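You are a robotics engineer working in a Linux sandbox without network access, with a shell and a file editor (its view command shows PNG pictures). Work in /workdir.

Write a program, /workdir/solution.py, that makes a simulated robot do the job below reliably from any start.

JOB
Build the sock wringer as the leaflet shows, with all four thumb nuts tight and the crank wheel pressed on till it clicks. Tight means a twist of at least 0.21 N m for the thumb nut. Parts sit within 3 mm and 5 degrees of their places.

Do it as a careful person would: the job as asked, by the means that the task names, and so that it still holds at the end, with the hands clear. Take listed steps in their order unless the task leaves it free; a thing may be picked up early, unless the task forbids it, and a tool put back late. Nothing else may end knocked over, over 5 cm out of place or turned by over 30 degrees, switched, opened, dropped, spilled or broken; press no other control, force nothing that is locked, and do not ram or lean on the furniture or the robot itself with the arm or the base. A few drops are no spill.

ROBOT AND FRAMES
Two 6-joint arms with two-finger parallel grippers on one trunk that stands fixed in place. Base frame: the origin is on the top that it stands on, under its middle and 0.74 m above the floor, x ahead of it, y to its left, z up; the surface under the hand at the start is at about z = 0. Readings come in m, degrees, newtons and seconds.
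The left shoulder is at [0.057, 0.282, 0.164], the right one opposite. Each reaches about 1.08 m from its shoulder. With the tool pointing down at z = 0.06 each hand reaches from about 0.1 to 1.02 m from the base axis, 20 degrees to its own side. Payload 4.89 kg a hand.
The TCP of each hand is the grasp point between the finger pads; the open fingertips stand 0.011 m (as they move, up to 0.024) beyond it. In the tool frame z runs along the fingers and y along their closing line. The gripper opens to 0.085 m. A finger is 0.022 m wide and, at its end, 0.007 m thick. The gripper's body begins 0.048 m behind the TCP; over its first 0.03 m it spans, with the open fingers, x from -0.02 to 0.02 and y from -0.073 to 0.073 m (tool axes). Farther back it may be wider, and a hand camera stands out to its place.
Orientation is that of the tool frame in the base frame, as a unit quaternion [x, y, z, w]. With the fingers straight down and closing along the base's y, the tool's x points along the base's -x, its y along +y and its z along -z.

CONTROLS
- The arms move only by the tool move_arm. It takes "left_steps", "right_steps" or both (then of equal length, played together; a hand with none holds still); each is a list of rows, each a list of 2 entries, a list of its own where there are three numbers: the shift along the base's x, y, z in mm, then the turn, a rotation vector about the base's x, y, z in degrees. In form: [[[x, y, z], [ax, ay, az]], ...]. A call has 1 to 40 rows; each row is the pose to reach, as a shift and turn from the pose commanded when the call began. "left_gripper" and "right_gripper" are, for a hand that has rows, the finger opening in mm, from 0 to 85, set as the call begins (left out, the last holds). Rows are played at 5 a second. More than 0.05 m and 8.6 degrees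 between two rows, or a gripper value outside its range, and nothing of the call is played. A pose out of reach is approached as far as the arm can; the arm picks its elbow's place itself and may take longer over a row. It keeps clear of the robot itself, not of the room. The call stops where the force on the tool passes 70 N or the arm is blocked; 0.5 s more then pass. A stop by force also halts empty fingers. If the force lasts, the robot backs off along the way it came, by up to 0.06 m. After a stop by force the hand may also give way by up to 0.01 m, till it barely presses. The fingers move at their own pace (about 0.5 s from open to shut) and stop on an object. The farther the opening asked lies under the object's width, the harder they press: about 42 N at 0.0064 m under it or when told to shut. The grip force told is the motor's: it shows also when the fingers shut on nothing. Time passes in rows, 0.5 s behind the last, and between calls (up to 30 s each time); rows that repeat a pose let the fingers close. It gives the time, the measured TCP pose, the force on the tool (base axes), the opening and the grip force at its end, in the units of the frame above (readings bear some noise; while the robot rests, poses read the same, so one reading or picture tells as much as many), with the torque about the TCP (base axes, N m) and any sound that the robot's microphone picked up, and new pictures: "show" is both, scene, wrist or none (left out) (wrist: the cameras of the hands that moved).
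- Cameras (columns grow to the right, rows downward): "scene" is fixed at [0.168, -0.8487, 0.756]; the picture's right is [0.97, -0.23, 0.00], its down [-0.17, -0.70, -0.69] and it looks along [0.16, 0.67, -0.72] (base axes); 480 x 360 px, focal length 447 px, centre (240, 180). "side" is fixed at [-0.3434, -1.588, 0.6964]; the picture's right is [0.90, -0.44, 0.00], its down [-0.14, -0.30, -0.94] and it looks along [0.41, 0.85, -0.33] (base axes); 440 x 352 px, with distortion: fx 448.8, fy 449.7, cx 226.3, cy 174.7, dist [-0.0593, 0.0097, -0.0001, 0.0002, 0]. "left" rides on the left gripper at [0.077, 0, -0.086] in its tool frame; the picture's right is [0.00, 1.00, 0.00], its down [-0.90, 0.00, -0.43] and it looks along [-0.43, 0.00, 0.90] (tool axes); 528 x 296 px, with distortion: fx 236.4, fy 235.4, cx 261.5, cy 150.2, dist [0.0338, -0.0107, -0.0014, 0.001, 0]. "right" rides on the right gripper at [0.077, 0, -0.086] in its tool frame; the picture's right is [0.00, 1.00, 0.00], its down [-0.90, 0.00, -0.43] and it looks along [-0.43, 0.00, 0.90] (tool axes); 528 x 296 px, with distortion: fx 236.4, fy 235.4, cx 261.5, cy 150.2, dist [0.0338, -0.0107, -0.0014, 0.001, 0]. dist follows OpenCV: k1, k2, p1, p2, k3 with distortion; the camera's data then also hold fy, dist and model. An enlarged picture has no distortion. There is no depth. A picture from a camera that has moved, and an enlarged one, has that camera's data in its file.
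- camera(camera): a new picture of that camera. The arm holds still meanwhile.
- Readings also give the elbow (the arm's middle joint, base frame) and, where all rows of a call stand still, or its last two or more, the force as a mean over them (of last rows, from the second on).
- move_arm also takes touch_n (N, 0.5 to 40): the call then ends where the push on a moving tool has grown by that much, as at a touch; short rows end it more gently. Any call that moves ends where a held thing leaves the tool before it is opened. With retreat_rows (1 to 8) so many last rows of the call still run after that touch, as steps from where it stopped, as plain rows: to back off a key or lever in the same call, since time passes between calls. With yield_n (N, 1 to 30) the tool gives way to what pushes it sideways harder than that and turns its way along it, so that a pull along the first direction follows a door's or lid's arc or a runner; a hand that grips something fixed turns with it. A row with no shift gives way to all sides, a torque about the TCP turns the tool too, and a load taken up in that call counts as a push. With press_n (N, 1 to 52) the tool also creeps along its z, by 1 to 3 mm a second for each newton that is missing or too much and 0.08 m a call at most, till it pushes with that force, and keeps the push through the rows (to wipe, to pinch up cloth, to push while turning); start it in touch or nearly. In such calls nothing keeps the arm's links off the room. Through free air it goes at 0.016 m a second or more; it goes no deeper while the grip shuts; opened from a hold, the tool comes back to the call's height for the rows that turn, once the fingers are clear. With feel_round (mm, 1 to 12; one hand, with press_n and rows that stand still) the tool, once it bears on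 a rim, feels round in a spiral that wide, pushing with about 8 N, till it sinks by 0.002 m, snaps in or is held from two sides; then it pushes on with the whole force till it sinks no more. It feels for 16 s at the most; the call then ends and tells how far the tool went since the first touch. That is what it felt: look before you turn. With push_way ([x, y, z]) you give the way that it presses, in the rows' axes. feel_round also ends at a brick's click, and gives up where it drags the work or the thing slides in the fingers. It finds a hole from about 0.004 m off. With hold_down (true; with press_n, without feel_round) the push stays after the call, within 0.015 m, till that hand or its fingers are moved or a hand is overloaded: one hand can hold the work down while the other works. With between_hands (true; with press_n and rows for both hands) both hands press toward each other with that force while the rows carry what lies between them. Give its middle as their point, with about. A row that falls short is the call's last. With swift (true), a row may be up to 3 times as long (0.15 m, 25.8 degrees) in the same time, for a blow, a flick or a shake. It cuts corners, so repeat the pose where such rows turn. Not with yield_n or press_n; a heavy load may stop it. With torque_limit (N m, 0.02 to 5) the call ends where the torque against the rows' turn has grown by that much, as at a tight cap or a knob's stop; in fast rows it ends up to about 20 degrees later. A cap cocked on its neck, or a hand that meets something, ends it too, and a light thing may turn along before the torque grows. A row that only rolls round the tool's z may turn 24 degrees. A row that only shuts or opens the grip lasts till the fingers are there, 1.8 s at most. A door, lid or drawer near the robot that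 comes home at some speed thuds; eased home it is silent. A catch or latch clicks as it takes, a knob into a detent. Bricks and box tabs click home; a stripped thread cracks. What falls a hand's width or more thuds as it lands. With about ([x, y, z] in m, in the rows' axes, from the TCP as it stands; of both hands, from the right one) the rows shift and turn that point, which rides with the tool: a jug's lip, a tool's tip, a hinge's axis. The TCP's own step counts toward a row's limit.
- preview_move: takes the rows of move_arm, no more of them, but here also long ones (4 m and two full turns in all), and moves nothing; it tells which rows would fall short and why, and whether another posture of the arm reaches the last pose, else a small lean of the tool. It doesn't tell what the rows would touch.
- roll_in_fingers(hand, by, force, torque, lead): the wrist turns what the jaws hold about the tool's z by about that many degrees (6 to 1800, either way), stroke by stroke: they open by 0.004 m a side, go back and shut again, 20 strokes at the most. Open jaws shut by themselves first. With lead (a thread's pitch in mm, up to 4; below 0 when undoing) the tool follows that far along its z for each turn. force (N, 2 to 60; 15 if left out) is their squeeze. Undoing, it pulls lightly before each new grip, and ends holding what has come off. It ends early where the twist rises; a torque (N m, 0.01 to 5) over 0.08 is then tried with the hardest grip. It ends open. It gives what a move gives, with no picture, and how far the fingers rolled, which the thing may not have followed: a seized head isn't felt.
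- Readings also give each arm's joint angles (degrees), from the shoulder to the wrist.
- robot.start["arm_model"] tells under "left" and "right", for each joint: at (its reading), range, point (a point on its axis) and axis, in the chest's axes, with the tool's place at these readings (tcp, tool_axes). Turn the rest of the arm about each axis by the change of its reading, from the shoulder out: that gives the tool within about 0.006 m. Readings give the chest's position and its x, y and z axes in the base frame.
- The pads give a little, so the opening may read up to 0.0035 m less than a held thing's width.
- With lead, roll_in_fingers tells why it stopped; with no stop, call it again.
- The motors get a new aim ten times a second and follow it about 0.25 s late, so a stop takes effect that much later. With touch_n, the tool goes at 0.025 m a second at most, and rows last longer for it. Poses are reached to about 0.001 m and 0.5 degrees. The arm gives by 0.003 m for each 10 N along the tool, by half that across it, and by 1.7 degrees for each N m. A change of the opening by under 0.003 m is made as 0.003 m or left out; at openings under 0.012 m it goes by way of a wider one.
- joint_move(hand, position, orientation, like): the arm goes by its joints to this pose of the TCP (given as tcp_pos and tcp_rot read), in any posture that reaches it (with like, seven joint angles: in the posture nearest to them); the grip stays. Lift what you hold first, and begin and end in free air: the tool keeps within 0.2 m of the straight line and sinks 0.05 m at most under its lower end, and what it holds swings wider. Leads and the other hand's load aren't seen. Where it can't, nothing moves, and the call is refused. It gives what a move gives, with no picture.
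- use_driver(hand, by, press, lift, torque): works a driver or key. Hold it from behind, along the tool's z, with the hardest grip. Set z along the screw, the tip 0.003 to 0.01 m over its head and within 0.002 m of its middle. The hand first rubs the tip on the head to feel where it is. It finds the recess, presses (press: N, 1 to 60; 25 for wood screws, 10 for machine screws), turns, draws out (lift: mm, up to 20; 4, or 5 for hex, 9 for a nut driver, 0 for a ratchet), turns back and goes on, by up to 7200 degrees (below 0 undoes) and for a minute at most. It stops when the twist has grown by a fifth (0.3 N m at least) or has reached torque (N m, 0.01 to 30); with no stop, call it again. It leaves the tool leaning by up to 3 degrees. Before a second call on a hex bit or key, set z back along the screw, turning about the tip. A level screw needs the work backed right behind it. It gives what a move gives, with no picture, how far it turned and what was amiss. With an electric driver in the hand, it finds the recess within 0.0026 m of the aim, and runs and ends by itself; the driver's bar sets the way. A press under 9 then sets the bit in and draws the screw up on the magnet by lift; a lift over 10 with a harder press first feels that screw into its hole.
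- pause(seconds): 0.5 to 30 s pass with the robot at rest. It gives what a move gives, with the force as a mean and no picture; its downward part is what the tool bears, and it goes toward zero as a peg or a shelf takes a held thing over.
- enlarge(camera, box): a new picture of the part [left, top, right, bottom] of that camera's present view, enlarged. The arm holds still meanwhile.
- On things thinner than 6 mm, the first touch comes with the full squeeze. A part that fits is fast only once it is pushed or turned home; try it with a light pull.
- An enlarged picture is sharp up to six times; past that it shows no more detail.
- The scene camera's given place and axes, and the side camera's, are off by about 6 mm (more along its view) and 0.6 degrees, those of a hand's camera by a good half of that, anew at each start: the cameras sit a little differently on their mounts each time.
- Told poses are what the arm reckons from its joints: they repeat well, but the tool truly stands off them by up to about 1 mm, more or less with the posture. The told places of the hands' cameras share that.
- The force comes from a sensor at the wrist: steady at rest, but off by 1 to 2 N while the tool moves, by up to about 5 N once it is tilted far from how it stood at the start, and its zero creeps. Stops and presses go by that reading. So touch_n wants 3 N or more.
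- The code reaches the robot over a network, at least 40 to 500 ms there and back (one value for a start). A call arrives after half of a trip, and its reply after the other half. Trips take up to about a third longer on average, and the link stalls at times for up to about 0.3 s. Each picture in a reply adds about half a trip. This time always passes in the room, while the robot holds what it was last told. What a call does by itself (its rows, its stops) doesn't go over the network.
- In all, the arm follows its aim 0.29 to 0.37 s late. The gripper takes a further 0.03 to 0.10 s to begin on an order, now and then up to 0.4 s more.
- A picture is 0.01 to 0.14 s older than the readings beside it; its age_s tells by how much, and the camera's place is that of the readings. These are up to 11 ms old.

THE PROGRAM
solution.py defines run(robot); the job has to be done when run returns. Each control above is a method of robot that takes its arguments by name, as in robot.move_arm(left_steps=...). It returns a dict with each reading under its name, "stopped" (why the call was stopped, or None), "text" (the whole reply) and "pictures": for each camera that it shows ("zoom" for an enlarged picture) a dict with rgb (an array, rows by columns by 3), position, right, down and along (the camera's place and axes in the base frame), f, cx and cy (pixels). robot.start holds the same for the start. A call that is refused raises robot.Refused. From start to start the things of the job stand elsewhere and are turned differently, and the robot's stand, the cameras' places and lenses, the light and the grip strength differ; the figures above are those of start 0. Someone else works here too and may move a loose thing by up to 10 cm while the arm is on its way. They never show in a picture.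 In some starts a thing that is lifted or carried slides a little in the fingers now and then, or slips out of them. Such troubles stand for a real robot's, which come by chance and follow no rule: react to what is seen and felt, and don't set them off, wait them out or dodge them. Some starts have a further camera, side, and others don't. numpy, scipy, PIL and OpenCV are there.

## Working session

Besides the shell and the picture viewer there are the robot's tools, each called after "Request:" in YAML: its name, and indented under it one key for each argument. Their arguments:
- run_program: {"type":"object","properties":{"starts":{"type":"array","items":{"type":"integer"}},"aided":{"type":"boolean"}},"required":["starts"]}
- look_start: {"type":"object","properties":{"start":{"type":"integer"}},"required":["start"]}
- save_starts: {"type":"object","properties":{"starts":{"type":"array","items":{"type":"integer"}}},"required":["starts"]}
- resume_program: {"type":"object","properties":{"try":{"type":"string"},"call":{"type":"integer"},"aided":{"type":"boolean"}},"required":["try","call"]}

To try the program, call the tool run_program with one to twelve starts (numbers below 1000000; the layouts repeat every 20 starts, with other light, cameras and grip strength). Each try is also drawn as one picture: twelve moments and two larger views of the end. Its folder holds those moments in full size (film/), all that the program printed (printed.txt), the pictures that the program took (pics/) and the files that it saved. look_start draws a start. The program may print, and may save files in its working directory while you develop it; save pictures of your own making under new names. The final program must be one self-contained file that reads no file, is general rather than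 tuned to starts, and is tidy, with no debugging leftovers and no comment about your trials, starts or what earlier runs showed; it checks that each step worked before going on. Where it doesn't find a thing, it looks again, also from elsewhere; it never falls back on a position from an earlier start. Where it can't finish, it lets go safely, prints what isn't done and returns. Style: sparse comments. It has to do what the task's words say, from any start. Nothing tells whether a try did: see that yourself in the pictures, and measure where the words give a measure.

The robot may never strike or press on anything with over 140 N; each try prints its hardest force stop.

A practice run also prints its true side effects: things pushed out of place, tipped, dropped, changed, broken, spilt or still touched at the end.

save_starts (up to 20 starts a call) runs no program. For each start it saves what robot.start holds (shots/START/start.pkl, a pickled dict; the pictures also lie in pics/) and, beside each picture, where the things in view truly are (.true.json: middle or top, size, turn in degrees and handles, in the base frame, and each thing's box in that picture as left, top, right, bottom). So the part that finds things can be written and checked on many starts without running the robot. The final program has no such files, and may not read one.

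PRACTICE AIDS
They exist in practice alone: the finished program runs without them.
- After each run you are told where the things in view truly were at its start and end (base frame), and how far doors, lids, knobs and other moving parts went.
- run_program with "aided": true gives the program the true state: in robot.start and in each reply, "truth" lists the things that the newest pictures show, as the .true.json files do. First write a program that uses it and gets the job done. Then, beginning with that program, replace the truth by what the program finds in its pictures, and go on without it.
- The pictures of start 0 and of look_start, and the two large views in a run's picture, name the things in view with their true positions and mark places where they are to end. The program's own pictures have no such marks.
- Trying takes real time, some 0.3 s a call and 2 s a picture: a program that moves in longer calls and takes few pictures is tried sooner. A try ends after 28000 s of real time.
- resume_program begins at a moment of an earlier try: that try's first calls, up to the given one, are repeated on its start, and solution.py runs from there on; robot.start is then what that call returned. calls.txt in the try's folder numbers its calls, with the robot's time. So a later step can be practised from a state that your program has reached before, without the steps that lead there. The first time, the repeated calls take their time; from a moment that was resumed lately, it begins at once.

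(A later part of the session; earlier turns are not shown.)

```bash
cd /workdir && cat src/c_fit.py src/d_find.py
```

```text
# ---------------------------------------------------------------- pictures and model fitting

def stitch(tiles):
    """One picture, with its focal length and centre, from enlargements taken from the same place."""
    f = min(tile["f"] for tile in tiles)
    maps = [np.array([[1, 0, 0.5 - t["cx"]], [0, 1, 0.5 - t["cy"]]]) * f / t["f"] for t in tiles]
    if len(tiles) == 1:
        return np.asarray(tiles[0]["rgb"]), f, -maps[0][:, 2]
    height, width = tiles[0]["rgb"].shape[:2]
    low = np.ceil(np.min([m[:, 2] for m in maps], 0))
    size = tuple(int(n) for n in np.max([m @ (width, height, 1) for m in maps], 0) - low)
    ramps = [np.minimum(np.arange(n), np.arange(n)[::-1]) + 0.01 for n in (height, width)]
    feather = np.minimum(np.minimum.outer(*ramps), 30).astype(np.float32)
    total, weight = 0, 0
    for tile, m in zip(tiles, maps):
        m[:, 2] -= low
        share = cv2.warpAffine(feather, m, size)[..., None] + 1e-6
        total = total + share * cv2.warpAffine(tile["rgb"], m, size, borderMode=cv2.BORDER_REPLICATE)
        weight = weight + share
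    return np.uint8(total / weight + 0.5), f, -low


def camera_pose(picture):
    return frame(np.array(picture["down"], float), picture["along"], picture["position"])


class View:
    """An undistorted picture with its camera; `covers` lists the (shape, pose) of the hand in it."""

    def __init__(self, tiles, mount, covers=()):
        self.rgb, self.f, self.centre = stitch(tiles)
        self.pose = camera_pose(tiles[0]) @ mount
        self.covers = list(covers)
        self.blurs = {}

    def tints(self):
        """Log red/green, log blue/green and log brightness, all against the picture's grey."""
        logs = np.log(self.blurred(1) + 6)
        tints = np.dstack([logs[..., 0] - logs[..., 1], logs[..., 2] - logs[..., 1], logs[..., 1]])
        some = tints[::5, ::5].reshape(-1, 3)
        grey = some[(np.abs(some[:, :2]) < 0.2).all(1)]
        return tints - np.median(grey if len(grey) > 50 else some, axis=0)

    @property
    def eye(self):
        return self.pose[:3, 3]

    def local(self, points):
        return (points - self.eye) @ self.pose[:3, :3]

    def pixels(self, local):
        return self.centre + self.f * local[..., :2] / np.maximum(local[..., 2:], 1e-3)

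    def project(self, points):
        return self.pixels(self.local(points))

    def ground(self, pixels, height):
        rays = np.column_stack([(pixels - self.centre) / self.f, np.ones(len(pixels))]) @ self.pose[:3, :3].T
        return self.eye + rays * ((height - self.eye[2]) / np.minimum(rays[:, 2], -1e-3))[:, None]

    def inside(self, pixels, margin=2):
        size = np.array(self.rgb.shape[1::-1])
        return ((pixels > margin) & (pixels < size - 1 - margin)).all(-1)

    def blurred(self, sigma):
        level = max(0, round(2 * np.log2(max(sigma, 0.7) / 0.7)))
        if level not in self.blurs:
            self.blurs[level] = cv2.GaussianBlur(self.rgb.astype(np.float32), (0, 0), 0.7 * 2 ** (level / 2))
        return self.blurs[level]

    def unhidden(self, points, others):
        keep = np.ones(len(points), bool)
        if not len(points):
            return keep
        middle = points.mean(0)
        size = np.linalg.norm(points - middle, axis=1).max()
        sight = self.eye - middle
        for shape, T in [*others, *self.covers]:
            along = np.clip((T[:3, 3] - middle) @ sight / (sight @ sight), 0, 1)
            if np.linalg.norm(middle + along * sight - T[:3, 3]) < size + shape.reach:
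                back = inv(T)
                keep &= ~shape.hides(apply(back, points), apply(back, self.eye), 0.4 * MM)
        return keep

    def edges(self, shape, T):
        """The edge points of a shape that face the camera: own frame, pixel, normal in the picture, weight."""
        own, tangents, weights = shape.edges(apply(inv(T), self.eye))
        points = apply(T, own)
        local = self.local(points)
        pixels = self.pixels(local)
        along = self.project(points + tangents @ T[:3, :3].T * MM) - pixels
        keep = (local[:, 2] > 0.02) & (np.linalg.norm(along, axis=1) > 0.15 * self.f * MM / np.abs(local[:, 2]))
        return own[keep], pixels[keep], unit(along[keep, ::-1] * (1, -1)), weights[keep]

    def outline(self, shape, T, others=()):
        """Those edge points that lie in the picture and behind nothing."""
        found = self.edges(shape, T)
        keep = self.inside(found[1])
        keep[keep] = self.unhidden(apply(T, found[0][keep]), others)
        return [part[keep] for part in found]

    def faces(self, shape, T):
        """Points on the faces of a shape that look towards the camera."""
        sight = unit(apply(inv(T), self.eye) - shape.skin)
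        return apply(T, shape.skin[np.sum(sight * shape.skin_normals, 1) > 0.35])


def sample(image, pixels):
    flat = pixels.reshape(len(pixels), -1, 2).astype(np.float32)
    values = cv2.remap(image, flat[..., 0], flat[..., 1], cv2.INTER_LINEAR, borderMode=cv2.BORDER_REPLICATE)
    return values.reshape(pixels.shape[:-1] + image.shape[2:])


def find_edges(view, pixels, normals, reach):
    """For each point the offset along its normal to the likeliest edge, and that edge's strength (0..1)."""
    step = max(0.6, reach / 7)
    count = max(3, int(np.ceil(reach / step))) + 2
    offsets = np.arange(-count, count + 1) * step
    tangents = normals[:, ::-1] * (1, -1)
    grid = (pixels[:, None, None] + offsets[None, :, None, None] * normals[:, None, None]
            + np.array([-1, 0, 1])[None, None, :, None] * max(1.5, step) * tangents[:, None, None])
    values = sample(view.blurred(0.8 * step), grid)
    profile = values.mean(2)
    slope = np.linalg.norm(profile[:, 2:] - profile[:, :-2], axis=-1) / max(1.0, 1.6 * min(step, 1.0))
    across = np.linalg.norm(values[:, 1:-1, 2] - values[:, 1:-1, 0], axis=-1) * step / max(1.5, step)
    floor = 2.0 + 0.035 * profile[:, 1:-1].mean(-1)
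    strength = slope ** 2 / (slope ** 2 + floor ** 2 + 2 * across ** 2)
    before, here, after = slope[:, :-2], slope[:, 1:-1], slope[:, 2:]
    peaks = (here >= before) & (here > after)
    nearness = np.exp(-0.5 * (offsets[2:-2] / max(0.8 * reach, 1.5)) ** 2)
    merit = peaks * strength[:, 1:-1] * (here + 1) ** 0.3 * nearness
    rows, best = np.arange(len(pixels)), merit.argmax(1)
    a, b, c = before[rows, best], here[rows, best], after[rows, best]
    fine = np.clip(0.5 * (a - c) / np.minimum(a - 2 * b + c, -1e-6), -0.5, 0.5)
    return offsets[2:-2][best] + fine * step, strength[:, 1:-1][rows, best] * peaks[rows, best]


def match(view, shape, T, others, reach):
    """Pairs the shape's edge points with edges of the picture, at most `reach` metres off."""
    own, pixels, normals, weights = view.outline(shape, T, others)
    if len(own) < 4:
        return None
    scale = view.f / np.median(view.local(apply(T, own))[:, 2])
    offsets, strength = find_edges(view, pixels, normals, reach * scale)
    return dict(view=view, own=own, normals=normals, goal=np.sum(pixels * normals, 1) + offsets,
                strength=strength, weights=weights, scale=scale)


def misfit(m, T):
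    """Residuals (m) of a match, with their slopes for a nudge of the shape."""
    view = m["view"]
    points = apply(T, m["own"])
    local = view.local(points)
    residuals = (np.sum(view.pixels(local) * m["normals"], 1) - m["goal"]) / m["scale"]
    g = np.column_stack([m["normals"], -np.sum(m["normals"] * local[:, :2], 1) / local[:, 2]])
    g = g * view.f / local[:, 2:] / m["scale"] @ view.pose[:3, :3].T
    return residuals, np.hstack([g, np.cross(points - T[:3, 3], g)])


def trust(m, residuals, reach):
    spread = max(0.35 * reach, 0.7 / m["scale"])
    noise = 0.1 * MM + 0.6 / m["scale"]
    shared = min(1.0, 30 / len(residuals))
    return shared * m["weights"] * m["strength"] / (1 + (residuals / spread) ** 2) ** 2 / noise ** 2


@dataclass
class Fit:
    pose: np.ndarray
    support: float = 0.0
    count: int = 0
    colour: float = 0.0

    @property
    def score(self):
        return self.support + 0.6 * self.colour


def stiffness(shifts, turns, axes=None):
    """A prior's weights from its spreads (mm, degrees) along the given axes."""
    spread = np.r_[np.broadcast_to(shifts, 3) * MM, np.radians(np.broadcast_to(turns, 3))]
    basis = np.kron(np.eye(2), np.eye(3) if axes is None else axes[:3, :3])
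    return basis @ np.diag(spread ** -2.0) @ basis.T


LOOSE = stiffness(3, 8)
FLAT = stiffness((5, 5, 0.03), (0.01, 0.01, 5))


def fit(shape, start, views, others=(), reaches=(3, 2, 1.2, 0.7, 0.5), prior=LOOSE):
    """Draws the shape's pose to the edges in the views, from coarse to fine."""
    T = start
    for reach in np.array(reaches) * MM:
        matches = [m for m in (match(v, shape, T, others, reach) for v in views) if m]
        for _ in range(3):
            H, b = prior.copy(), prior @ np.r_[T[:3, 3] - start[:3, 3], rotvec(T @ inv(start))]
            for m in matches:
                residuals, J = misfit(m, T)
                weighted = J.T * trust(m, residuals, reach)
                H += weighted @ J
                b += weighted @ residuals
            T = nudged(T, -np.linalg.solve(H, b))
    return judge(shape, T, views, others)


def judge(shape, T, views, others=()):
    """The share of the shape's visible edges that the pictures bear out."""
    good = total = count = 0
    for view in views:
        m = match(view, shape, T, others, 0.8 * MM)
        if m:
            residuals = misfit(m, T)[0]
            slack = 0.25 * MM + 0.5 / m["scale"]
            good += np.sum(m["weights"] * m["strength"] * np.exp(-0.5 * (residuals / slack) ** 2))
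            total += m["weights"].sum()
            count += len(residuals)
    return Fit(T, good / max(total, 8.0), count)
# ---------------------------------------------------------------- finding things

def likeness(kind, tints):
    middle, spread = kind.tint
    return np.exp(-0.7 * np.sum(((tints - np.float32(middle)) / np.float32(spread)) ** 2, -1) ** 2)


def resting(shape, R, x, y, ground):
    return placed(R, (x, y, ground - (shape.cloud @ R[2, :3]).min()))


def edge_field(view, shrink):
    """Each pixel's edge strength, as a complex number that points at twice the edge's angle."""
    image = cv2.resize(view.rgb, None, fx=shrink, fy=shrink, interpolation=cv2.INTER_AREA)
    image = cv2.GaussianBlur(image.astype(np.float32), (0, 0), 0.8)
    slopes = cv2.Sobel(image, -1, 1, 0) / 4 + 1j * cv2.Sobel(image, -1, 0, 1) / 4
    edges = np.sum(slopes ** 2, -1)
    return (edges / (np.abs(edges) + (4 + 0.09 * image.mean(-1)) ** 2)).astype(np.complex64)


def search(kind, view, region, ground, others):
    """Slides the kind's outline over a region (low and high corner); gives (score, pose) of the peaks."""
    shape, pad = kind.shape, 250
    grain = max(1.4 * MM, shape.reach / 35)
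    middle = np.r_[np.mean(region, 0), 0]
    shrink = min(1.0, max(view.eye[2], view.local(middle)[2] * (np.ptp(region, axis=0).max() < 0.3)) / view.f / grain)
    edges = edge_field(view, shrink)
    tints = cv2.resize(view.tints, edges.shape[::-1], interpolation=cv2.INTER_AREA)
    colours = np.pad(likeness(kind, tints), pad)
    edges = np.pad(edges, pad)
    height, width = edges.shape
    step = np.clip(15 * np.floor(np.degrees(2.6 * grain / shape.reach) / 11), 5, 30)
    rests = [[resting(shape, turn(EZ, yaw) @ turn(axis, tilt), 0, 0, 0) for yaw in np.arange(0, span, step) - span // 2]
             for axis, tilt, span in kind.rests]
    cell = min(44 * grain, 0.15)
    cells = [np.linspace(a, b, int(np.ceil((b - a) / cell)) * 2 + 1)[1::2] for a, b in zip(*region)]
    found = []
    for x, y in itertools.product(*cells):
        spot = np.array([x, y, ground(x, y)])
        top = spot + rests[0][0][:3, 3]
        corners = view.project(top + np.array([(1, 1, 0), (1, -1, 0), (-1, 1, 0), (-1, -1, 0)]) * cell / 2)
        if view.local(top)[2] < 0.05 or angle(view.eye - top, EZ) > 58 or not view.inside(corners, -20).any():
            continue
        low, high = (np.clip(f(corners, 0) * shrink, -30, (width - 2 * pad + 30, height - 2 * pad + 30)).astype(int) + pad
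                     for f in (np.min, np.max))
        if ndimage.uniform_filter(colours[low[1]:high[1] + 1, low[0]:high[0] + 1], 5).max() < 0.3:
            continue
        u, v = np.meshgrid(np.arange(low[0], high[0] + 1), np.arange(low[1], high[1] + 1))
        places = (v * width + u).ravel()[:, None]
        for turns in rests:
            scores = []
            for rest in turns:
                T = moved(rest, spot)
                centre = view.project(T[:3, 3])
                _, pixels, normals, weights = view.edges(shape, T)
                skip = len(pixels) // 70 + 1
                offsets = np.rint((pixels[::skip] - centre) * shrink).astype(int) @ (1, width)
                pattern = weights[::skip] * (normals[::skip] @ (1, -1j)) ** 2 / max(weights[::skip].sum(), 1)
                score = (edges.take(places + offsets, mode="clip") @ pattern.astype(np.complex64)).real
                faces = view.faces(shape, T)
                offsets = np.rint((view.project(faces[::len(faces) // 25 + 1]) - centre) * shrink).astype(int) @ (1, width)
                scores.append(score + 0.6 * colours.take(places + offsets, mode="clip").sum(1) / max(len(offsets), 1))
            best = np.max(scores, 0).reshape(u.shape)
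            for i in np.flatnonzero((best == ndimage.maximum_filter(best, 7)) & (best > 0.45)):
                rest = turns[np.argmax(np.array(scores)[:, i])]
                pixel = (np.array([[u.flat[i], v.flat[i]]]) - pad + 0.5) / shrink - 0.5
                at = view.ground(pixel, spot[2] + rest[2, 3])[0]
                at = view.ground(pixel, ground(*at[:2]) + rest[2, 3])[0]
                if view.unhidden(at[None] + (0, 0, 0.01), others)[0]:
                    found.append((best.flat[i], placed(rest, at)))
    return found


def rate(kind, fitted, views, others):
    """Adds to a fit how much of the thing's faces has the kind's colour."""
    shares = []
    for view in views:
        faces = view.faces(kind.shape, fitted.pose)
        faces = faces[view.inside(view.project(faces))]
        faces = faces[view.unhidden(faces, others)]
        if len(faces):
            shares.append(likeness(kind, sample(view.tints, view.project(faces)[None])[0]))
    fitted.colour = float(np.concatenate(shares).mean()) if shares else 0.0
    return fitted


def showing(views, T, shape):
    return [v for v in views if v.local(T[:3, 3])[2] > 0.03
            and v.inside(v.project(T[:3, 3]), -v.f * shape.reach / v.local(T[:3, 3])[2] * 0.5)]


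def spun(T, views):
    """The crank's pose, turned about its axis till its handle lies where the views show wood."""
    turns = [T @ turn(EZ, a) for a in range(0, 360, 6)]
    handles = np.array([apply(U, [(0.018, 0, z) for z in (0.01, 0.015, 0.02, 0.025)]) for U in turns])
    wood = sum(likeness(KINDS["block"], sample(v.tints, v.project(handles))).sum(1) for v in views)
    return turns[np.argmax(ndimage.gaussian_filter1d(wood, 1.5, mode="wrap"))] if views else T


def refine(kind, T, views, others, thorough=False):
    """The best fit near a rough pose; a thorough one also starts from tilted and turned poses."""
    shape, views = kind.shape, showing(views, T, kind.shape)
    coarse = max(1.0, shape.reach / 0.06)
    reaches = (4 * coarse, 2.5 * coarse, 1.5, 1, 0.6)
    if any(kind is KINDS[name] for name in FIXTURES):
        return rate(kind, fit(shape, T, views, others, (7 * coarse, *reaches), FLAT), views, others)
    if kind is KINDS["crank"]:
        T = spun(fit(shape, spun(T, views), views, others, reaches).pose, views)
    best = rate(kind, fit(shape, T, views, others, reaches), views, others)
    if thorough:
        steps = [np.r_[0, 0, z, 0, 0, 0] for z in (-0.004, 0.004)]
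        lean = np.radians(10 if shape.reach > 0.04 else 20)
        steps += [np.r_[0, 0, 0, s * lean * unit(v)] for s in (-1, 1) for v in (T[:3, 0], T[:3, 1], T[:3, 2])]
        for step in steps:
            other = rate(kind, fit(shape, nudged(T, step), views, others, reaches), views, others)
            best = other if other.score > best.score + 0.01 else best
    return best


def overlap(shape, T, other, U):
    """Whether two things would share their room."""
    if distance(T, U) > shape.reach + other.reach:
        return False
    if shape.reach > other.reach:
        shape, T, other, U = other, U, shape, T
    return other.depth(apply(inv(U) @ T, 0.65 * shape.cloud[::2])).min() < 0


def detect(name, views, region, ground, others, count):
    """Up to `count` things of a kind in a region, the surest first."""
    kind = KINDS[name]
    hints = sorted((hint for v in views for hint in search(kind, v, region, ground, others)), key=lambda h: -h[0])
    solid = [o for o in others if name in BOARDS or all(o[0] is not SHAPES[b] for b in BOARDS)]
    tried, fits = [], []
    for _, T in hints:
        if len(tried) >= 5 * count + (15 if name in BOARDS else 5):
            break
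        near = [U for U in tried if distance(T, U) < 0.5 * kind.shape.reach]
        if len(near) >= 4 or any(angle(T[:3, 2], U[:3, 2]) < 20 and (kind.round or abs(T[:3, 0] @ U[:3, 0]) > 0.95)
                                 and distance(T, U) < 0.006 for U in near):
            continue
        if not any(overlap(kind.shape, T, *other) for other in solid):
            tried.append(T)
            fits.append(refine(kind, T, views, others))
    chosen = []
    for f in sorted(fits, key=lambda f: -f.support * f.count ** 0.5 if name in FIXTURES else -f.score):
        known = solid + [(kind.shape, g.pose) for g in chosen]
        if len(chosen) < count and not any(overlap(kind.shape, f.pose, *other) for other in known):
            chosen.append(f if f.support > 0.5 else refine(kind, f.pose, views, others, thorough=True))
    return chosen
```

```bash
cd /workdir && cat src/e_arm.py
```

```text
# ---------------------------------------------------------------- the arms and hands

UPPER_ARM, FOREARM, WRIST_LINK, WRIST_ASIDE, SHOULDER_ASIDE, TOOL_LENGTH = 0.425, 0.392, 0.1, 0.134, 0.138, 0.242
FLIP = np.diag([-1.0, 1.0, -1.0])


def fingertip(opening):
    """How far the fingertips stand beyond the TCP."""
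    return (-32.5 + np.sqrt(57.15 ** 2 - (opening / MM / 2 - 5.2) ** 2)) * MM


@functools.cache
def hand_shape(opening_mm, bare=False):
    """The gripper in its tool frame; the bare one is only the fingers."""
    half, tip = opening_mm / 2, fingertip(opening_mm * MM) / MM
    spans = []
    for s in (-1, 1):
        spans += [(-11, 11, s * half, s * (half + 7), tip - 38, tip),
                  (-10, 10, s * half, s * (half + 13), tip - 40, tip - 4),
                  (-19, 19, s * half, s * (half + 18), tip - 60, tip - 35),
                  (-15, 15, s * (half + 10), s * (half + 25), tip - 72, tip - 41),
                  (-15, 15, s * (half + 25), s * max(half + 34, 50), tip - 72, tip - 45)]
    if not bare:
        spans += [(-20, 20, -63 - 0.3 * half, 63 + 0.3 * half, -101, -46), (-57, -30, -17, 17, -123, -79),
                  (62, 100, -16, 16, -118, -79), (36, 72, -7, 7, -129, -100)]
    shape = Shape(1)
    for span in np.reshape(spans, (-1, 3, 2)):
        shape.box(span.mean(1), np.ptp(span, axis=1), edges=False, skin=False)
    if not bare:
        shape.drum(0, 0, -190, -99, 39, rims=(False, False), skin=False, sides=False)
    return shape.done(9 * MM)


def make_pads():
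    """The edges of the wide open finger pads that the hand's camera sees."""
    s = Shape(1.5)
    rear, tip = -26.4, 11.1
    for side in (-1, 1):
        inner, seam, outer = side * 42.55, side * 44.03, side * 49.08
        s.box((0, (inner + outer) / 2, (rear + tip) / 2), (22, 6.5, tip - rear), edges=False, skin=False)
        for x, y, normal in ((11, inner, EX), (11, seam, EX), (11, outer, EX), (-11, inner, -side * EY)):
            s.line((x, y, rear + 1), (x, y, tip - 5), normal)
        s.line((-10, inner, rear), (10, inner, rear), -side * EY)
        s.line((11, seam + side / 2, rear), (11, outer - side / 2, rear), EX, weight=3)
        s.line((11, inner + side / 2, tip), (11, outer - side / 2, tip), EX, EZ, weight=3, fillet=5)
    return s.done()


PADS = make_pads()


def find_pads(view, tool):
    """Fits the pads to a view whose camera may sit some millimetres off its told place."""
    best = Fit(tool)
    for span, count, reaches in ((5, 4, (2.5, 1.5, 0.8, 0.4)), (1.4, 3, (1, 0.6, 0.4))):
        grid = itertools.product(np.linspace(-span, span, count) * MM, repeat=3)
        starts = [moved(best.pose, view.pose[:3, :3] @ step) for step in grid]
        best = max((fit(PADS, T, [view], (), reaches, stiffness(3, 0.3)) for T in starts), key=lambda f: f.support)
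    return fit(PADS, best.pose, [view], (), (0.5, 0.3, 0.3), stiffness(20, 2))


class Kinematics:
    """One six-joint arm with its elbow up. Joint angles are in degrees, from the shoulder out."""

    def __init__(self, start, name):
        model = start["arm_model"][name]
        self.side = 1 if name == "left" else -1
        self.shoulder = np.array(start["chest position"]) + model["point"][0]
        self.limits = np.delete(np.array(model["range"], float), 2, axis=0) + (3, -3)

    def chain(self, q):
        """Forward and inward directions, elbow, forearm's end, wrist centre and tool pose."""
        swing = turn(EZ, -self.side * q[0])[:3, :3]
        ahead, inward = swing[:, 0], -self.side * swing[:, 1]
        a, b, pitch = np.radians([q[1], q[1] + q[2], q[1] + q[2] - q[3]])
        elbow = self.shoulder + UPPER_ARM * (np.sin(a) * ahead + np.cos(a) * EZ)
        end = elbow + FOREARM * (np.sin(b) * ahead + np.cos(b) * EZ)
        wrist = end + WRIST_LINK * (np.cos(pitch) * ahead - np.sin(pitch) * EZ) + WRIST_ASIDE * inward
        R = (swing @ rotation(pitch * EY) @ rotation(self.side * np.radians(q[4] - 90) * EX)
             @ rotation(self.side * np.radians(q[5]) * EZ) @ FLIP)
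        return inward, elbow, end, wrist, pose(R, wrist + TOOL_LENGTH * R[:, 2])

    def tool(self, q):
        return self.chain(q)[-1]

    def joints(self, T):
        """The joint angles for a tool pose, or None where it is out of reach."""
        wrist = T[:3, 3] - TOOL_LENGTH * T[:3, 2] - self.shoulder
        square = wrist[0] ** 2 + wrist[1] ** 2 - WRIST_ASIDE ** 2
        if square < 0.07 ** 2:
            return None
        swing = np.arctan2(wrist[1], wrist[0]) + self.side * np.arctan2(WRIST_ASIDE, np.sqrt(square))
        R = rotation(-swing * EZ) @ T[:3, :3] @ FLIP
        pitch, lean, roll = np.arctan2(R[0, 2], R[2, 2]), -np.arcsin(np.clip(R[1, 2], -1, 1)), np.arctan2(R[1, 0], R[1, 1])
        ahead, up = np.sqrt(square) - WRIST_LINK * np.cos(pitch), wrist[2] + WRIST_LINK * np.sin(pitch)
        cosine = (ahead ** 2 + up ** 2 - UPPER_ARM ** 2 - FOREARM ** 2) / (2 * UPPER_ARM * FOREARM)
        if abs(cosine) > 0.97 or abs(lean) > np.radians(68):
            return None
        bend = np.arccos(cosine)
        rise = np.arctan2(ahead, up) - np.arctan2(FOREARM * np.sin(bend), UPPER_ARM + FOREARM * cosine)
        q = np.degrees([-self.side * swing, rise, bend, rise + bend - pitch, np.pi / 2 + self.side * lean, self.side * roll])
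        return q if ((q > self.limits[:, 0]) & (q < self.limits[:, 1])).all() else None

    def links(self, q):
        """The arm as capsules (two ends and a radius), from the pedestal to the hand camera."""
        inward, elbow, end, wrist, T = self.chain(q)
        shoulder, aside = self.shoulder, SHOULDER_ASIDE * inward
        on_tool = apply(T, [(0, 0, -0.12), (0, -0.05, -0.07), (0, 0.05, -0.07), (0, 0, -0.03), (0, 0, 0),
                            (-0.035, 0, -0.1), (0.085, 0, -0.1)])
        capsules = [(shoulder * (1, 1, 0), shoulder, 0.075), (shoulder, shoulder + 1.15 * aside, 0.062),
                    (shoulder + aside, elbow + aside, 0.052), (elbow, elbow + 1.1 * aside, 0.058),
                    (elbow, end, 0.042), (end - 0.02 * inward, end + WRIST_ASIDE * inward, 0.042),
                    (end + WRIST_ASIDE * inward, wrist, 0.042), (wrist - 0.02 * T[:3, 2], on_tool[0], 0.042),
                    (on_tool[1], on_tool[2], 0.036), (on_tool[3], on_tool[4], 0.035), (on_tool[5], on_tool[6], 0.028)]
        return np.array([[*a, *b, r] for a, b, r in capsules])


def gaps(first, second):
    """The gaps between all capsules of one set and all of another."""
    a, u = first[:, None, :3], first[:, None, 3:6] - first[:, None, :3]
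    b, v = second[None, :, :3], second[None, :, 3:6] - second[None, :, :3]
    uu, vv, uv = (u * u).sum(-1), (v * v).sum(-1), (u * v).sum(-1)
    ud, vd = (u * (b - a)).sum(-1), (v * (b - a)).sum(-1)
    s = np.clip((ud * vv - vd * uv) / np.maximum(uu * vv - uv ** 2, 1e-12), 0, 1)
    t = np.clip((s * uv - vd) / vv, 0, 1)
    s = np.clip((t * uv + ud) / uu, 0, 1)
    return np.linalg.norm(a + s[..., None] * u - b - t[..., None] * v, axis=-1) - first[:, 6:] - second[:, 6]


POST = np.array([[-0.07, 0, 0.09, 0.06, 0, 0.09, 0.04], [0, 0, 0, 0, 0, 0.07, 0.055], [0, 0, 0.12, -0.17, 0, 0.8, 0.03]])
PARKS = [np.array([swing, -10, 95, 85, 90, 0.0]) for swing in (-40, -5, -75, -110)]


def body_gap(links):
    """The room between an arm and the trunk or its own shoulder; below zero the robot may refuse the pose."""
    return min(gaps(links[2:], POST).min() - 0.022, gaps(links[:3], links[5:]).min() - 0.032)


def clear_of_arm(links, other):
    return gaps(links[2:], other).min() > 0.04 and gaps(links[1:2], other[2:]).min() > 0.04


class Blocked(Failure):
    """A move fell short or met something."""


class Arm(Kinematics):
    """Moves one arm and takes its pictures. Both arms share the newest readings and what was heard."""

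    def __init__(self, robot, name, readings, sounds):
        super().__init__(robot.start, name)
        self.robot, self.name, self.readings, self.sounds = robot, name, readings, sounds
        picture = robot.start["pictures"][name]
        self.camera = inv(self.pose) @ camera_pose(picture)
        self.lens = picture["f"], np.array([picture["cx"], picture["cy"]]), np.array(picture["rgb"].shape[1::-1])
        self.mount, self.aim = np.eye(4), self.pose
        self.other, self.held, self.hold, self.taken, self.engaged = None, None, None, None, False

    def read(self, what):
        return np.array(self.readings[f"{self.name}_{what}"])

    @property
    def pose(self):
        return pose(Rotation.from_quat(self.read("tcp_rot")).as_matrix(), self.read("tcp_pos"))

    @property
    def angles(self):
        return np.delete(self.read("joint angles"), 2)

    @property
    def opening(self):
        return float(np.clip(self.read("opening"), 0, 0.085))

    def call(self, control, **arguments):
        try:
            reply = getattr(self.robot, control)(**arguments)
        except self.robot.Refused as refusal:
            raise Blocked(str(refusal)) from None
        self.readings.update(reply)
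        self.sounds.add(str(reply.get("heard")))
        if self.held:
            self.held.pose = self.pose @ self.hold
        return reply

    def rows(self, poses):
        return [[list((T[:3, 3] - self.aim[:3, 3]) / MM), list(np.degrees(rotvec(T @ inv(self.aim))))] for T in poses]

    def play(self, poses, opening=None, **options):
        """Plays the poses as rows. Tells whether a touch, or another stop that was asked for, ended them."""
        if opening is not None:
            options[f"{self.name}_gripper"] = float(np.clip(opening / MM, 0, 85))
        while poses:
            count = next((i for i, T in enumerate(poses) if i == 40 or twist(T, self.aim) > 150), len(poses))
            reply = self.call("move_arm", **{f"{self.name}_steps": self.rows(poses[:count])}, **options)
            start, self.aim, poses = self.aim, poses[count - 1], poses[count:]
            if "on the row's line" in reply["text"]:
                way = self.aim[:3, 3] - start[:3, 3]
                self.aim = blend(start, self.aim, (self.pose - start)[:3, 3] @ way / max(way @ way, 1e-12))
            elif reply["stopped"] or "out of reach" in reply["text"] or "press_n" in options:
                self.aim = self.pose
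            options.pop(f"{self.name}_gripper", None)
            if "out of reach" in reply["text"]:
                raise Blocked("a pose was out of reach")
            if reply["stopped"]:
                if not options:
                    raise Blocked(reply["stopped"])
                return True
        return False

    def follow(self, path, opening=None, speed=1.0):
        """Follows a finely spaced path, easing in and out."""
        path = [self.aim, *path]
        steps = [max(distance(A, B) / 0.045, twist(A, B) / 7.8, 1e-6) for A, B in zip(path, path[1:])]
        marks = np.r_[0, np.cumsum(steps)]
        count = int(np.ceil(marks[-1] / speed)) + 2
        paces = np.minimum(np.minimum(np.arange(1, count + 1), np.arange(count, 0, -1)) / 3, 1)
        places = np.interp(np.cumsum(paces) / paces.sum() * marks[-1], marks, np.arange(len(path)))
        poses = [blend(path[int(p)], path[min(int(p) + 1, len(path) - 1)], p % 1) for p in places]
        self.play(poses + poses[-1:], opening)

    def go(self, T, opening=None, speed=1.0):
        self.follow([T], opening, speed)

    def align(self, T):
        """Goes to a pose close by and takes out any error that is more than the joints' play."""
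        self.go(T)
        if distance(self.pose, T) > 0.7 * MM or twist(self.pose, T) > 0.6:
            self.aim = self.pose if twist(self.pose, T) > 0.6 else placed(self.aim, self.pose[:3, 3])
            self.go(T)

    def probe(self, by, force, step=2 * MM):
        """Shifts the tool in short rows. Tells whether it touched something on the way."""
        count = int(np.linalg.norm(by) / step) + 1
        return self.play([moved(self.aim, by * (i + 1) / count) for i in range(count)], touch_n=force)

    def press(self, way, force, **options):
        self.play([self.aim] * 3, press_n=force, push_way=[float(v) for v in way], **options)

    def roll(self, degrees, torque):
        """Turns a nut stroke by stroke, following its thread. Gives how far, and whether the torque was reached."""
        reply = self.call("roll_in_fingers", hand=self.name, by=degrees, force=15, torque=torque, lead=int(np.sign(degrees)))
        self.aim = self.pose
        return reply["fingers rolled"], "torque" in (reply["stopped"] or "")

    def withdraw(self, opening, length=0.1):
        """Opens the fingers and draws the hand back along them."""
        self.held, self.engaged = None, False
        self.grip(opening)
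        self.go(self.aim @ shift(z=-length), speed=0.5)

    def reaches(self, T):
        rows = self.rows([T @ shift(z=-back) for back in (0.1, 0.05, 0.02, 0)])
        return "fall short" not in self.robot.preview_move(**{f"{self.name}_steps": rows})["text"]

    def grip(self, opening):
        self.play([self.aim] * 3, opening)

    def look(self, points, density):
        """A view of the points with about that many pixels to the millimetre."""
        self.call("pause", seconds=0.5)
        f, centre, size = self.lens
        local = apply(inv(self.pose @ self.camera @ self.mount), points)
        pixels = centre + f * local[:, :2] / np.maximum(local[:, 2:], 0.02)
        low, high = np.clip(pixels.min(0) - 5, 0, size - 20), np.clip(pixels.max(0) + 5, 20, size)
        tile = size / np.clip(density / MM * np.median(local[:, 2]) / f, 1, 6)
        counts = np.maximum(np.ceil((high - low - 0.25 * tile) / (0.9 * tile)), 1)
        tile = size * np.clip(np.max((high - low) / (0.9 * counts + 0.1) / size), 1 / 6, 1)
        tiles = []
        for index in itertools.product(*[np.arange(n) - (n - 1) / 2 for n in counts]):
            corner = np.clip((low + high - tile) / 2 + 0.9 * tile * index, 0, size - tile)
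            box = [int(round(v)) for v in (*corner, *(corner + tile))]
            tiles.append(self.robot.enlarge(camera=self.name, box=box)["pictures"]["zoom"])
        covers = [(hand_shape(round(self.opening / MM), True), self.pose)]
        return View(tiles, self.mount, covers)

    def calibrate(self):
        """Learns how the camera sits on its mount from a view of the open fingers."""
        self.mount = np.eye(4)
        view = self.look(apply(self.pose, PADS.cloud * 1.1), 4.5)
        view.covers = []
        pads = find_pads(view, self.pose)
        if pads.support > 0.6:
            self.mount = inv(view.pose) @ self.pose @ inv(pads.pose) @ view.pose
        return pads.support > 0.6
```

```bash
cd /workdir && cat src/f_plan.py
```

```text
# ---------------------------------------------------------------- planning

@dataclass(eq=False)
class Thing:
    name: str
    pose: np.ndarray
    seat: np.ndarray = None
    refused: list = field(default_factory=list)
    setbacks: list = field(default_factory=list)

    @property
    def shape(self):
        return SHAPES[self.name]

    @property
    def loose(self):
        return self.seat is None and self.name not in FIXTURES

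    def corners(self, margin=0.0):
        box = itertools.product(*zip(self.shape.low - margin, self.shape.high + margin))
        return apply(self.pose, list(box))


class Obstacles:
    """Gaps to the table and to the things on it."""

    def __init__(self, things):
        slabs = [t for t in things if t.name == "leaflet" or t.name in BOARDS]
        self.slabs = [(t.shape, inv(t.pose), 0.006 * (t.name == "leaflet")) for t in slabs]
        self.cloud = np.vstack([[(0, 0, -1)]] + [apply(t.pose, t.shape.cloud) for t in things if t not in slabs])
        self.tree = cKDTree(self.cloud)

    def gap(self, shape, T, limit=0.02):
        cloud = apply(T, shape.cloud)
        gap = min(limit, cloud[:, 2].min())
        for slab, back, margin in self.slabs:
            if margin or gap + BOARD * MM > cloud[:, 2].min():
                gap = min(gap, slab.depth(apply(back, cloud)).min() - margin)
        near = self.cloud[self.cloud[:, 2] > cloud[:, 2].min() - limit]
        near = apply(inv(T), near)
        near = near[((near > shape.low - limit) & (near < shape.high + limit)).all(1)]
        return min(gap, shape.depth(near).min()) if len(near) else gap

    def clear_of(self, links):
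        """Whether the arm, from the elbow to the wrist, keeps off everything."""
        links = links[3:7]
        t = np.linspace(0, 1, 7)[:, None, None]
        points = links[:, :3] * (1 - t) + links[:, 3:6] * t
        gap = np.minimum(self.tree.query(points, distance_upper_bound=0.1)[0], points[..., 2])
        for slab, back, _ in self.slabs:
            gap = np.minimum(gap, slab.depth(apply(back, points)))
        return (gap - links[:, 6]).min() > 0.015


@dataclass(eq=False)
class Grasp:
    """The tool's pose in the part's frame. Only a firm grasp is used to fit the part."""
    pose: np.ndarray
    width: float
    cost: float
    firm: bool


def grasp_family(centre, closing, width, approach, tilts, depths, cost, firm=False):
    """Grasps whose fingertips reach past `centre` by one of the depths (mm), the first preferred."""
    for degrees, (rank, depth), flip in itertools.product(tilts, enumerate(depths), (1, -1)):
        z = turn(closing, degrees)[:3, :3] @ approach
        at = np.array(centre) * MM + z * (depth * MM - fingertip(width * MM))
        yield Grasp(frame(flip * closing, z, at), width * MM, cost + 0.25 * rank, firm)


@functools.cache
def grasps(name):
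    around = range(0, 360, 15)
    radial = [turn(EZ, a)[:3, 1] for a in np.arange(0, 180, 3.75 if "roller" in name else 15)]
    if name == "block":
        families = [((0, 0, 18.5), EY, 18, -EZ, [0], (20, 13, 10), 0, True), ((0, 0, 0), EX, 80, -EZ, around, (6, 1), 1)]
        families += [((x, 0, 0), closing, width, -np.cross(EX, closing), around, (6, 1), 0.6 + abs(x) / 50)
                     for x in (0, -22, 22) for closing, width in ((EY, 18), (EZ, 37))]
    elif name == "plate":
        families = [((0, 0, 0), EY, 18, -EZ, (0, 180), (3, 1), 0, True), ((0, 0, 0), EX, 80, -EZ, (0, 180), (3, 1), 0.2, True),
                    ((0, 0, 0), EX, 80, -EZ, around, (2, -2), 1), ((0, 0, 0), EZ, 10, EY, around, (5, 1), 1)]
        families += [((x, 0, 0), EY, 18, -EZ, around, (2.5, -1), 1) for x in (-25, 25)]
    elif name == "spring":
        families = [((0, 0, 0), closing, 18, -EZ, around, (5, 1), 0, True) for closing in radial]
        families += [((0, 0, 0), EZ, 16, EX, around, (5,), 1)]
    elif name == "nut":
        families = [((0, 0, 2.5), closing, 27.6, -EZ, around, (6, 2.5), 0, True) for closing in radial]
    elif name == "crank":
        families = [((0, 0, 0), closing, 54, -EZ, around, (8, 4), 0, True) for closing in radial]
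    elif name == "tray":
        families = [((x, 0, 0), EY, 56, -EZ, (0, -15, 15), (3, 1, -0.5), abs(x) / 40, True) for x in (0, -20, 20, -40, 40)]
    elif name == "bridge":
        families = [((x, 0, 17), EY, 16, -EZ, (0, -15, 15), (10, 7), abs(x) / 30, True) for x in (0, -20, 20)]
    else:
        tilts = [side + lean for side in (0, 180) for lean in (0, 12, -12, 24, -24)]
        families = [((0, 0, 0), closing, 36, np.cross(closing, EZ), tilts, (10, 6), 0, True) for closing in radial]
    return [grasp for family in families for grasp in grasp_family(*family)]


def levelled(name, T):
    """The same pose, with a round part turned about its axis till its y is level."""
    if not KINDS[name].round:
        return T
    axis = T[:3, 2]
    return frame(np.cross(EZ, axis) if abs(axis[2]) < 0.998 else EY, axis, T[:3, 3])


@functools.cache
def likenesses(name):
    """The turns that leave a part looking the same."""
    step = 7.5 if "roller" in name else 15 if KINDS[name].round else 360 if name == "crank" else 180
    spins = [turn(EZ, a) for a in np.arange(0, 360, step)]
    flips = (0, 180) if name in ("plate", "spring", "lower roller") else (0,)
    return [spin @ turn(EX, flip) for spin in spins for flip in flips]


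@dataclass
class Target:
    """Where a part is put: it comes in along `way`, from `rise` metres before. A seat is in the base's frame."""
    pose: np.ndarray
    way: np.ndarray
    rise: float
    seat: np.ndarray = None
    cost: float = 0.0
    lean: float = 50.0
    upright: bool = False

    @property
    def final(self):
        return self.seat is not None


@dataclass
class Move:
    arm: Arm
    grasp: Grasp
    opening: float
    lift: float
    target: Target
    drop: float
    release: float
    cost: float


HOVER, LIFT, ABOVE, PRESS_OPENING = 0.1, 0.025, (STUD_TOP + 12) * MM, 0.032


def crowding(gap):
    return 0.3 * max(0.0, 4 - gap / MM) ** 1.5 if gap > 0.9 * MM else np.inf


def openings(width):
    return [(min(85, round(width / MM) + extra), cost) for extra, cost in ((12, 0), (6, 0.5))][:1 + (width < 0.075)]


def remembered(method):
    """Keeps a planner's results; poses count as equal when they are within rounding."""
    @functools.wraps(method)
    def lookup(self, *arguments):
        key = method.__name__, *[(a.round(5) + 0.0).tobytes() if isinstance(a, np.ndarray) else a for a in arguments]
        if key not in self.memory:
            self.memory[key] = method(self, *arguments)
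        return self.memory[key]
    return lookup


class Planner:
    """Finds how one part gets to its targets, if need be by way of a free spot and a new grasp."""

    def __init__(self, arms, part, things, goals):
        self.arms, self.part, self.goals = arms, part, goals
        self.obstacles = Obstacles([t for t in things if t is not part])
        self.base = next(t for t in things if t.name == "base")
        self.memory = {}

    @remembered
    def lift(self, start):
        """How far the part goes straight up at first: from the base, till it is over the studs."""
        cloud = apply(inv(self.base.pose) @ start, self.part.shape.cloud)
        inside = (np.abs(cloud[:, :2]) < self.base.shape.high[:2] - 0.008).all(1).any()
        return max(LIFT, inside * (ABOVE - cloud[:, 2].min()))

    @remembered
    def reach(self, arm, T):
        """The cost of an arm's posture at a tool pose."""
        q = arm.joints(T)
        if q is None or any(a is arm and distance(T, U) < 0.015 and twist(T, U) < 3 for a, U in self.part.refused):
            return np.inf
        links = arm.links(q)
        cramp = max(0.0, -body_gap(links))
        if not (cramp < 0.028 and self.obstacles.clear_of(links)
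                and any(clear_of_arm(links, arm.other.links(park)) for park in PARKS)):
            return np.inf
        strain = 0.02 * max(0, abs(q[5]) - 155) + 0.01 * max(0, q[2] - 140) + 0.01 * max(0, q[0] - 55)
        return strain + 0.001 * abs(q[5]) + 70 * cramp

    @remembered
    def sweep(self, T, opening, way, length):
        """The hand's least gap as it backs away from a pose against `way`."""
        gap = 1.0
        for back in np.linspace(0, length, int(length / 0.018) + 1 + (length > 0)):
            gap = min(gap, self.obstacles.gap(hand_shape(opening), moved(T, -back * way), 0.005))
            if gap < 0:
                break
        return gap

    @remembered
    def fits_part(self, grasp_pose, opening):
        return hand_shape(opening).depth(apply(inv(grasp_pose), self.part.shape.cloud)).min() > 1.2 * MM

    @remembered
    def picking(self, arm, T, grasp, lift):
        """Cost and opening for taking the part at a tool pose."""
        cost = self.reach(arm, T)
        if cost < np.inf:
            cost += self.reach(arm, T @ shift(z=-HOVER)) + self.reach(arm, moved(T, lift * EZ))
        best = np.inf, 0
        if cost < np.inf:
            for opening, extra in openings(grasp.width):
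                if extra + cost < best[0] and self.fits_part(grasp.pose, opening):
                    gap = self.sweep(T, opening, T[:3, 2], HOVER)
                    if gap > 0:
                        gap = min(gap, self.sweep(T, round(grasp.width / MM), -EZ, lift * (tilt(T) > 5)))
                    best = min(best, (cost + extra + crowding(gap + MM * (gap > 0.9 * MM)), opening))
        return best[0], best[1] * MM

    def putting(self, arm, T, width, target):
        """Cost, height of letting go and opening for putting the part down at a tool pose."""
        best = np.inf, 0, 0
        for drop in (0, 0.004, 0.007, 0.01) if target.final and self.part.name == "plate" else (0,):
            U = moved(T, -drop * target.way)
            cost = 80 * drop + self.reach(arm, U)
            if cost < best[0]:
                cost += self.reach(arm, moved(T, -target.rise * target.way)) + self.reach(arm, U @ shift(z=-HOVER))
            if cost < best[0]:
                gap = self.sweep(U, round(width / MM), target.way, target.rise)
                for opening, extra in openings(width) if gap > 0 else ():
                    least = min(gap, self.sweep(U, opening, U[:3, 2], 0.06))
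                    best = min(best, (cost + 0.3 * extra + crowding(least + MM * (least > 0.9 * MM)), drop, opening))
        return best[0], best[1], best[2] * MM

    def pressing(self):
        """Cost and arm for the crank, its tool poses for pressing on the face and for holding the rim, and the other hand's."""
        options, way = [], -self.part.pose[:3, 2]
        for arm, roll, slant, flip in itertools.product(self.arms, (0, -20, 20), (30, 45, 60, 72), (0, 180)):
            centre = self.part.pose @ turn(EZ, roll) @ turn(EY, -slant) @ frame(EY, -EZ)
            press = moved(centre @ shift(x=-0.01, z=-fingertip(PRESS_OPENING)) @ turn(EZ, flip), -0.006 * way)
            grasp = centre @ shift(z=0.006 - fingertip(0.054)) @ turn(EZ, flip)
            cost = sum(self.reach(arm, T) for T in (press, moved(grasp, 0.01 * way), press @ shift(z=-HOVER)))
            if cost < np.inf:
                cost += crowding(self.sweep(grasp, 68, grasp[:3, 2], HOVER)) + abs(roll) / 40 + abs(slant - 50) / 50
                options.append((cost + twist(press, arm.pose) / 400, arm, press, grasp))
        for cost, arm, press, grasp in sorted(options, key=lambda option: option[0]):
            hold = self.steadying(arm, grasp)
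            if hold is not None and cost < np.inf:
                return cost, arm, press, grasp, hold
        return np.inf, None, None, None, None

    def steadying(self, arm, T):
        """A tool pose in which the other hand holds the wringer by its handle while this one works at T."""
        working = [arm.links(arm.joints(U)) for U in (T, T @ shift(z=-HOVER))]
        options = []
        for x, flip, lean in itertools.product((-30, 0, 30), (1, -1), (0, -15, 15)):
            U = self.base.pose @ shift(x * MM, 0, (HANDLE_FOOT + 2) * MM) @ turn(EY, lean) @ frame(flip * EY, -EZ)
            poses = [U @ shift(z=-fingertip(0.016) - back) for back in (0, 0.06)]
            cost = sum(self.reach(arm.other, V) for V in poses) + abs(lean) / 10
            if cost < np.inf:
                room = min(gaps(arm.other.links(arm.other.joints(V))[2:], links).min() for V in poses for links in working)
                if room > 0.05:
                    options.append((cost - 10 * min(room, 0.1) + abs(x) / 100, poses[0]))
        return min(options, key=lambda option: option[0], default=(0, None))[1]

    def transfer(self, start, targets):
        """The cheapest move from a pose to one of the targets."""
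        options = [g for g in grasps(self.part.name) if tilt(start @ g.pose) < 62]
        if not options or not targets:
            return None
        heights = np.array([t.pose[2, :3] for t in targets]) @ np.array([g.pose[:3, 2] for g in options]).T
        leans = np.degrees(np.arccos(np.clip(-heights, -1, 1)))
        first = np.array([tilt(start @ g.pose) for g in options])
        bounds = ((leans / 45) ** 2 + 0.01 * leans + (first / 45) ** 2 + 0.01 * first
                  + [g.cost for g in options] + np.array([[t.cost] for t in targets]))
        bounds[leans > np.array([[t.lean] for t in targets])] = np.inf
        bounds[np.outer([t.final for t in targets], [not g.firm for g in options])] = np.inf
        best, least, lift = None, np.inf, self.lift(start)
        for index in np.argsort(bounds, axis=None, kind="stable"):
            i, j = np.unravel_index(index, bounds.shape)
            if bounds[i, j] >= 0.85 * least - 0.2:
                break
            target, grasp = targets[i], options[j]
            for arm in self.arms:
                cost, opening = self.picking(arm, start @ grasp.pose, grasp, lift)
                cost += bounds[i, j] + 0.001 * twist(start, target.pose) + 1.5 * self.part.setbacks.count(arm)
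                cost += 5 * max(0.0, 0.02 - arm.side * start[1, 3])
                if cost < least and target.upright:
                    cost += 0.3 * self.onward(levelled(self.part.name, target.pose))
                if cost < least:
                    extra, drop, release = self.putting(arm, target.pose @ grasp.pose, grasp.width, target)
                    if cost + extra < least:
                        best, least = Move(arm, grasp, opening, lift, target, drop, release, cost + extra), cost + extra
        return best

    @remembered
    def onward(self, start):
        move = self.transfer(start, self.goals)
        return move.cost if move else np.inf


def route(arm, goal, obstacles, other, opening=None):
    """Tool poses of a clear way to the joint angles `goal`, the other arm's links standing as given."""
    hand = hand_shape(round((arm.opening if opening is None else opening) / MM))

    def gap(T):
        return min(obstacles.gap(hand, T), obstacles.gap(arm.held.shape, T @ arm.hold) if arm.held else 1)

    def leg(a, b):
        path = []
        for t in np.linspace(0, 1, int(np.abs((b - a) / (3, 3, 3, 4, 4, 7)).max()) + 2)[1:]:
            q = a + t * (b - a)
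            links, T = arm.links(q), arm.tool(q)
            near_start = np.abs(q - start).max() < 8
            if gap(T) < margin or not (near_start or body_gap(links) > cramp and clear_of_arm(links, other)
                                       and obstacles.clear_of(links)):
                return None
            path.append(T)
        return path

    def raised(q, height):
        T = arm.tool(q)
        up = arm.joints(placed(T, (*T[:2, 3], max(T[2, 3], height))))
        return q if up is None else up

    start = arm.joints(arm.pose)
    start = arm.angles if start is None else start
    if gap(arm.tool(goal)) < MM:
        return None
    margin = min(0.017, gap(arm.tool(start)) - 2 * MM, 0.8 * gap(arm.tool(goal)))
    cramp = min(0.0, body_gap(arm.links(start)), body_gap(arm.links(goal))) - MM
    ways = [[]] + [[raised(start, z), raised(goal, z)] for z in (0.19, 0.24, 0.3, 0.38)]
    for z, swing in itertools.product((0, 0.25), (15, 40, -20)):
        over = np.array([swing, -5, 105, 100, 90, (start[5] + goal[5]) / 2])
        ways.append([raised(start, z), over, raised(goal, z)])
    for way in ways:
        stops, path = [start, *way, goal], []
        for a, b in zip(stops, stops[1:]):
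            part = leg(a, b)
            if part is None:
                break
            path += part
        else:
            return path
    return None
```

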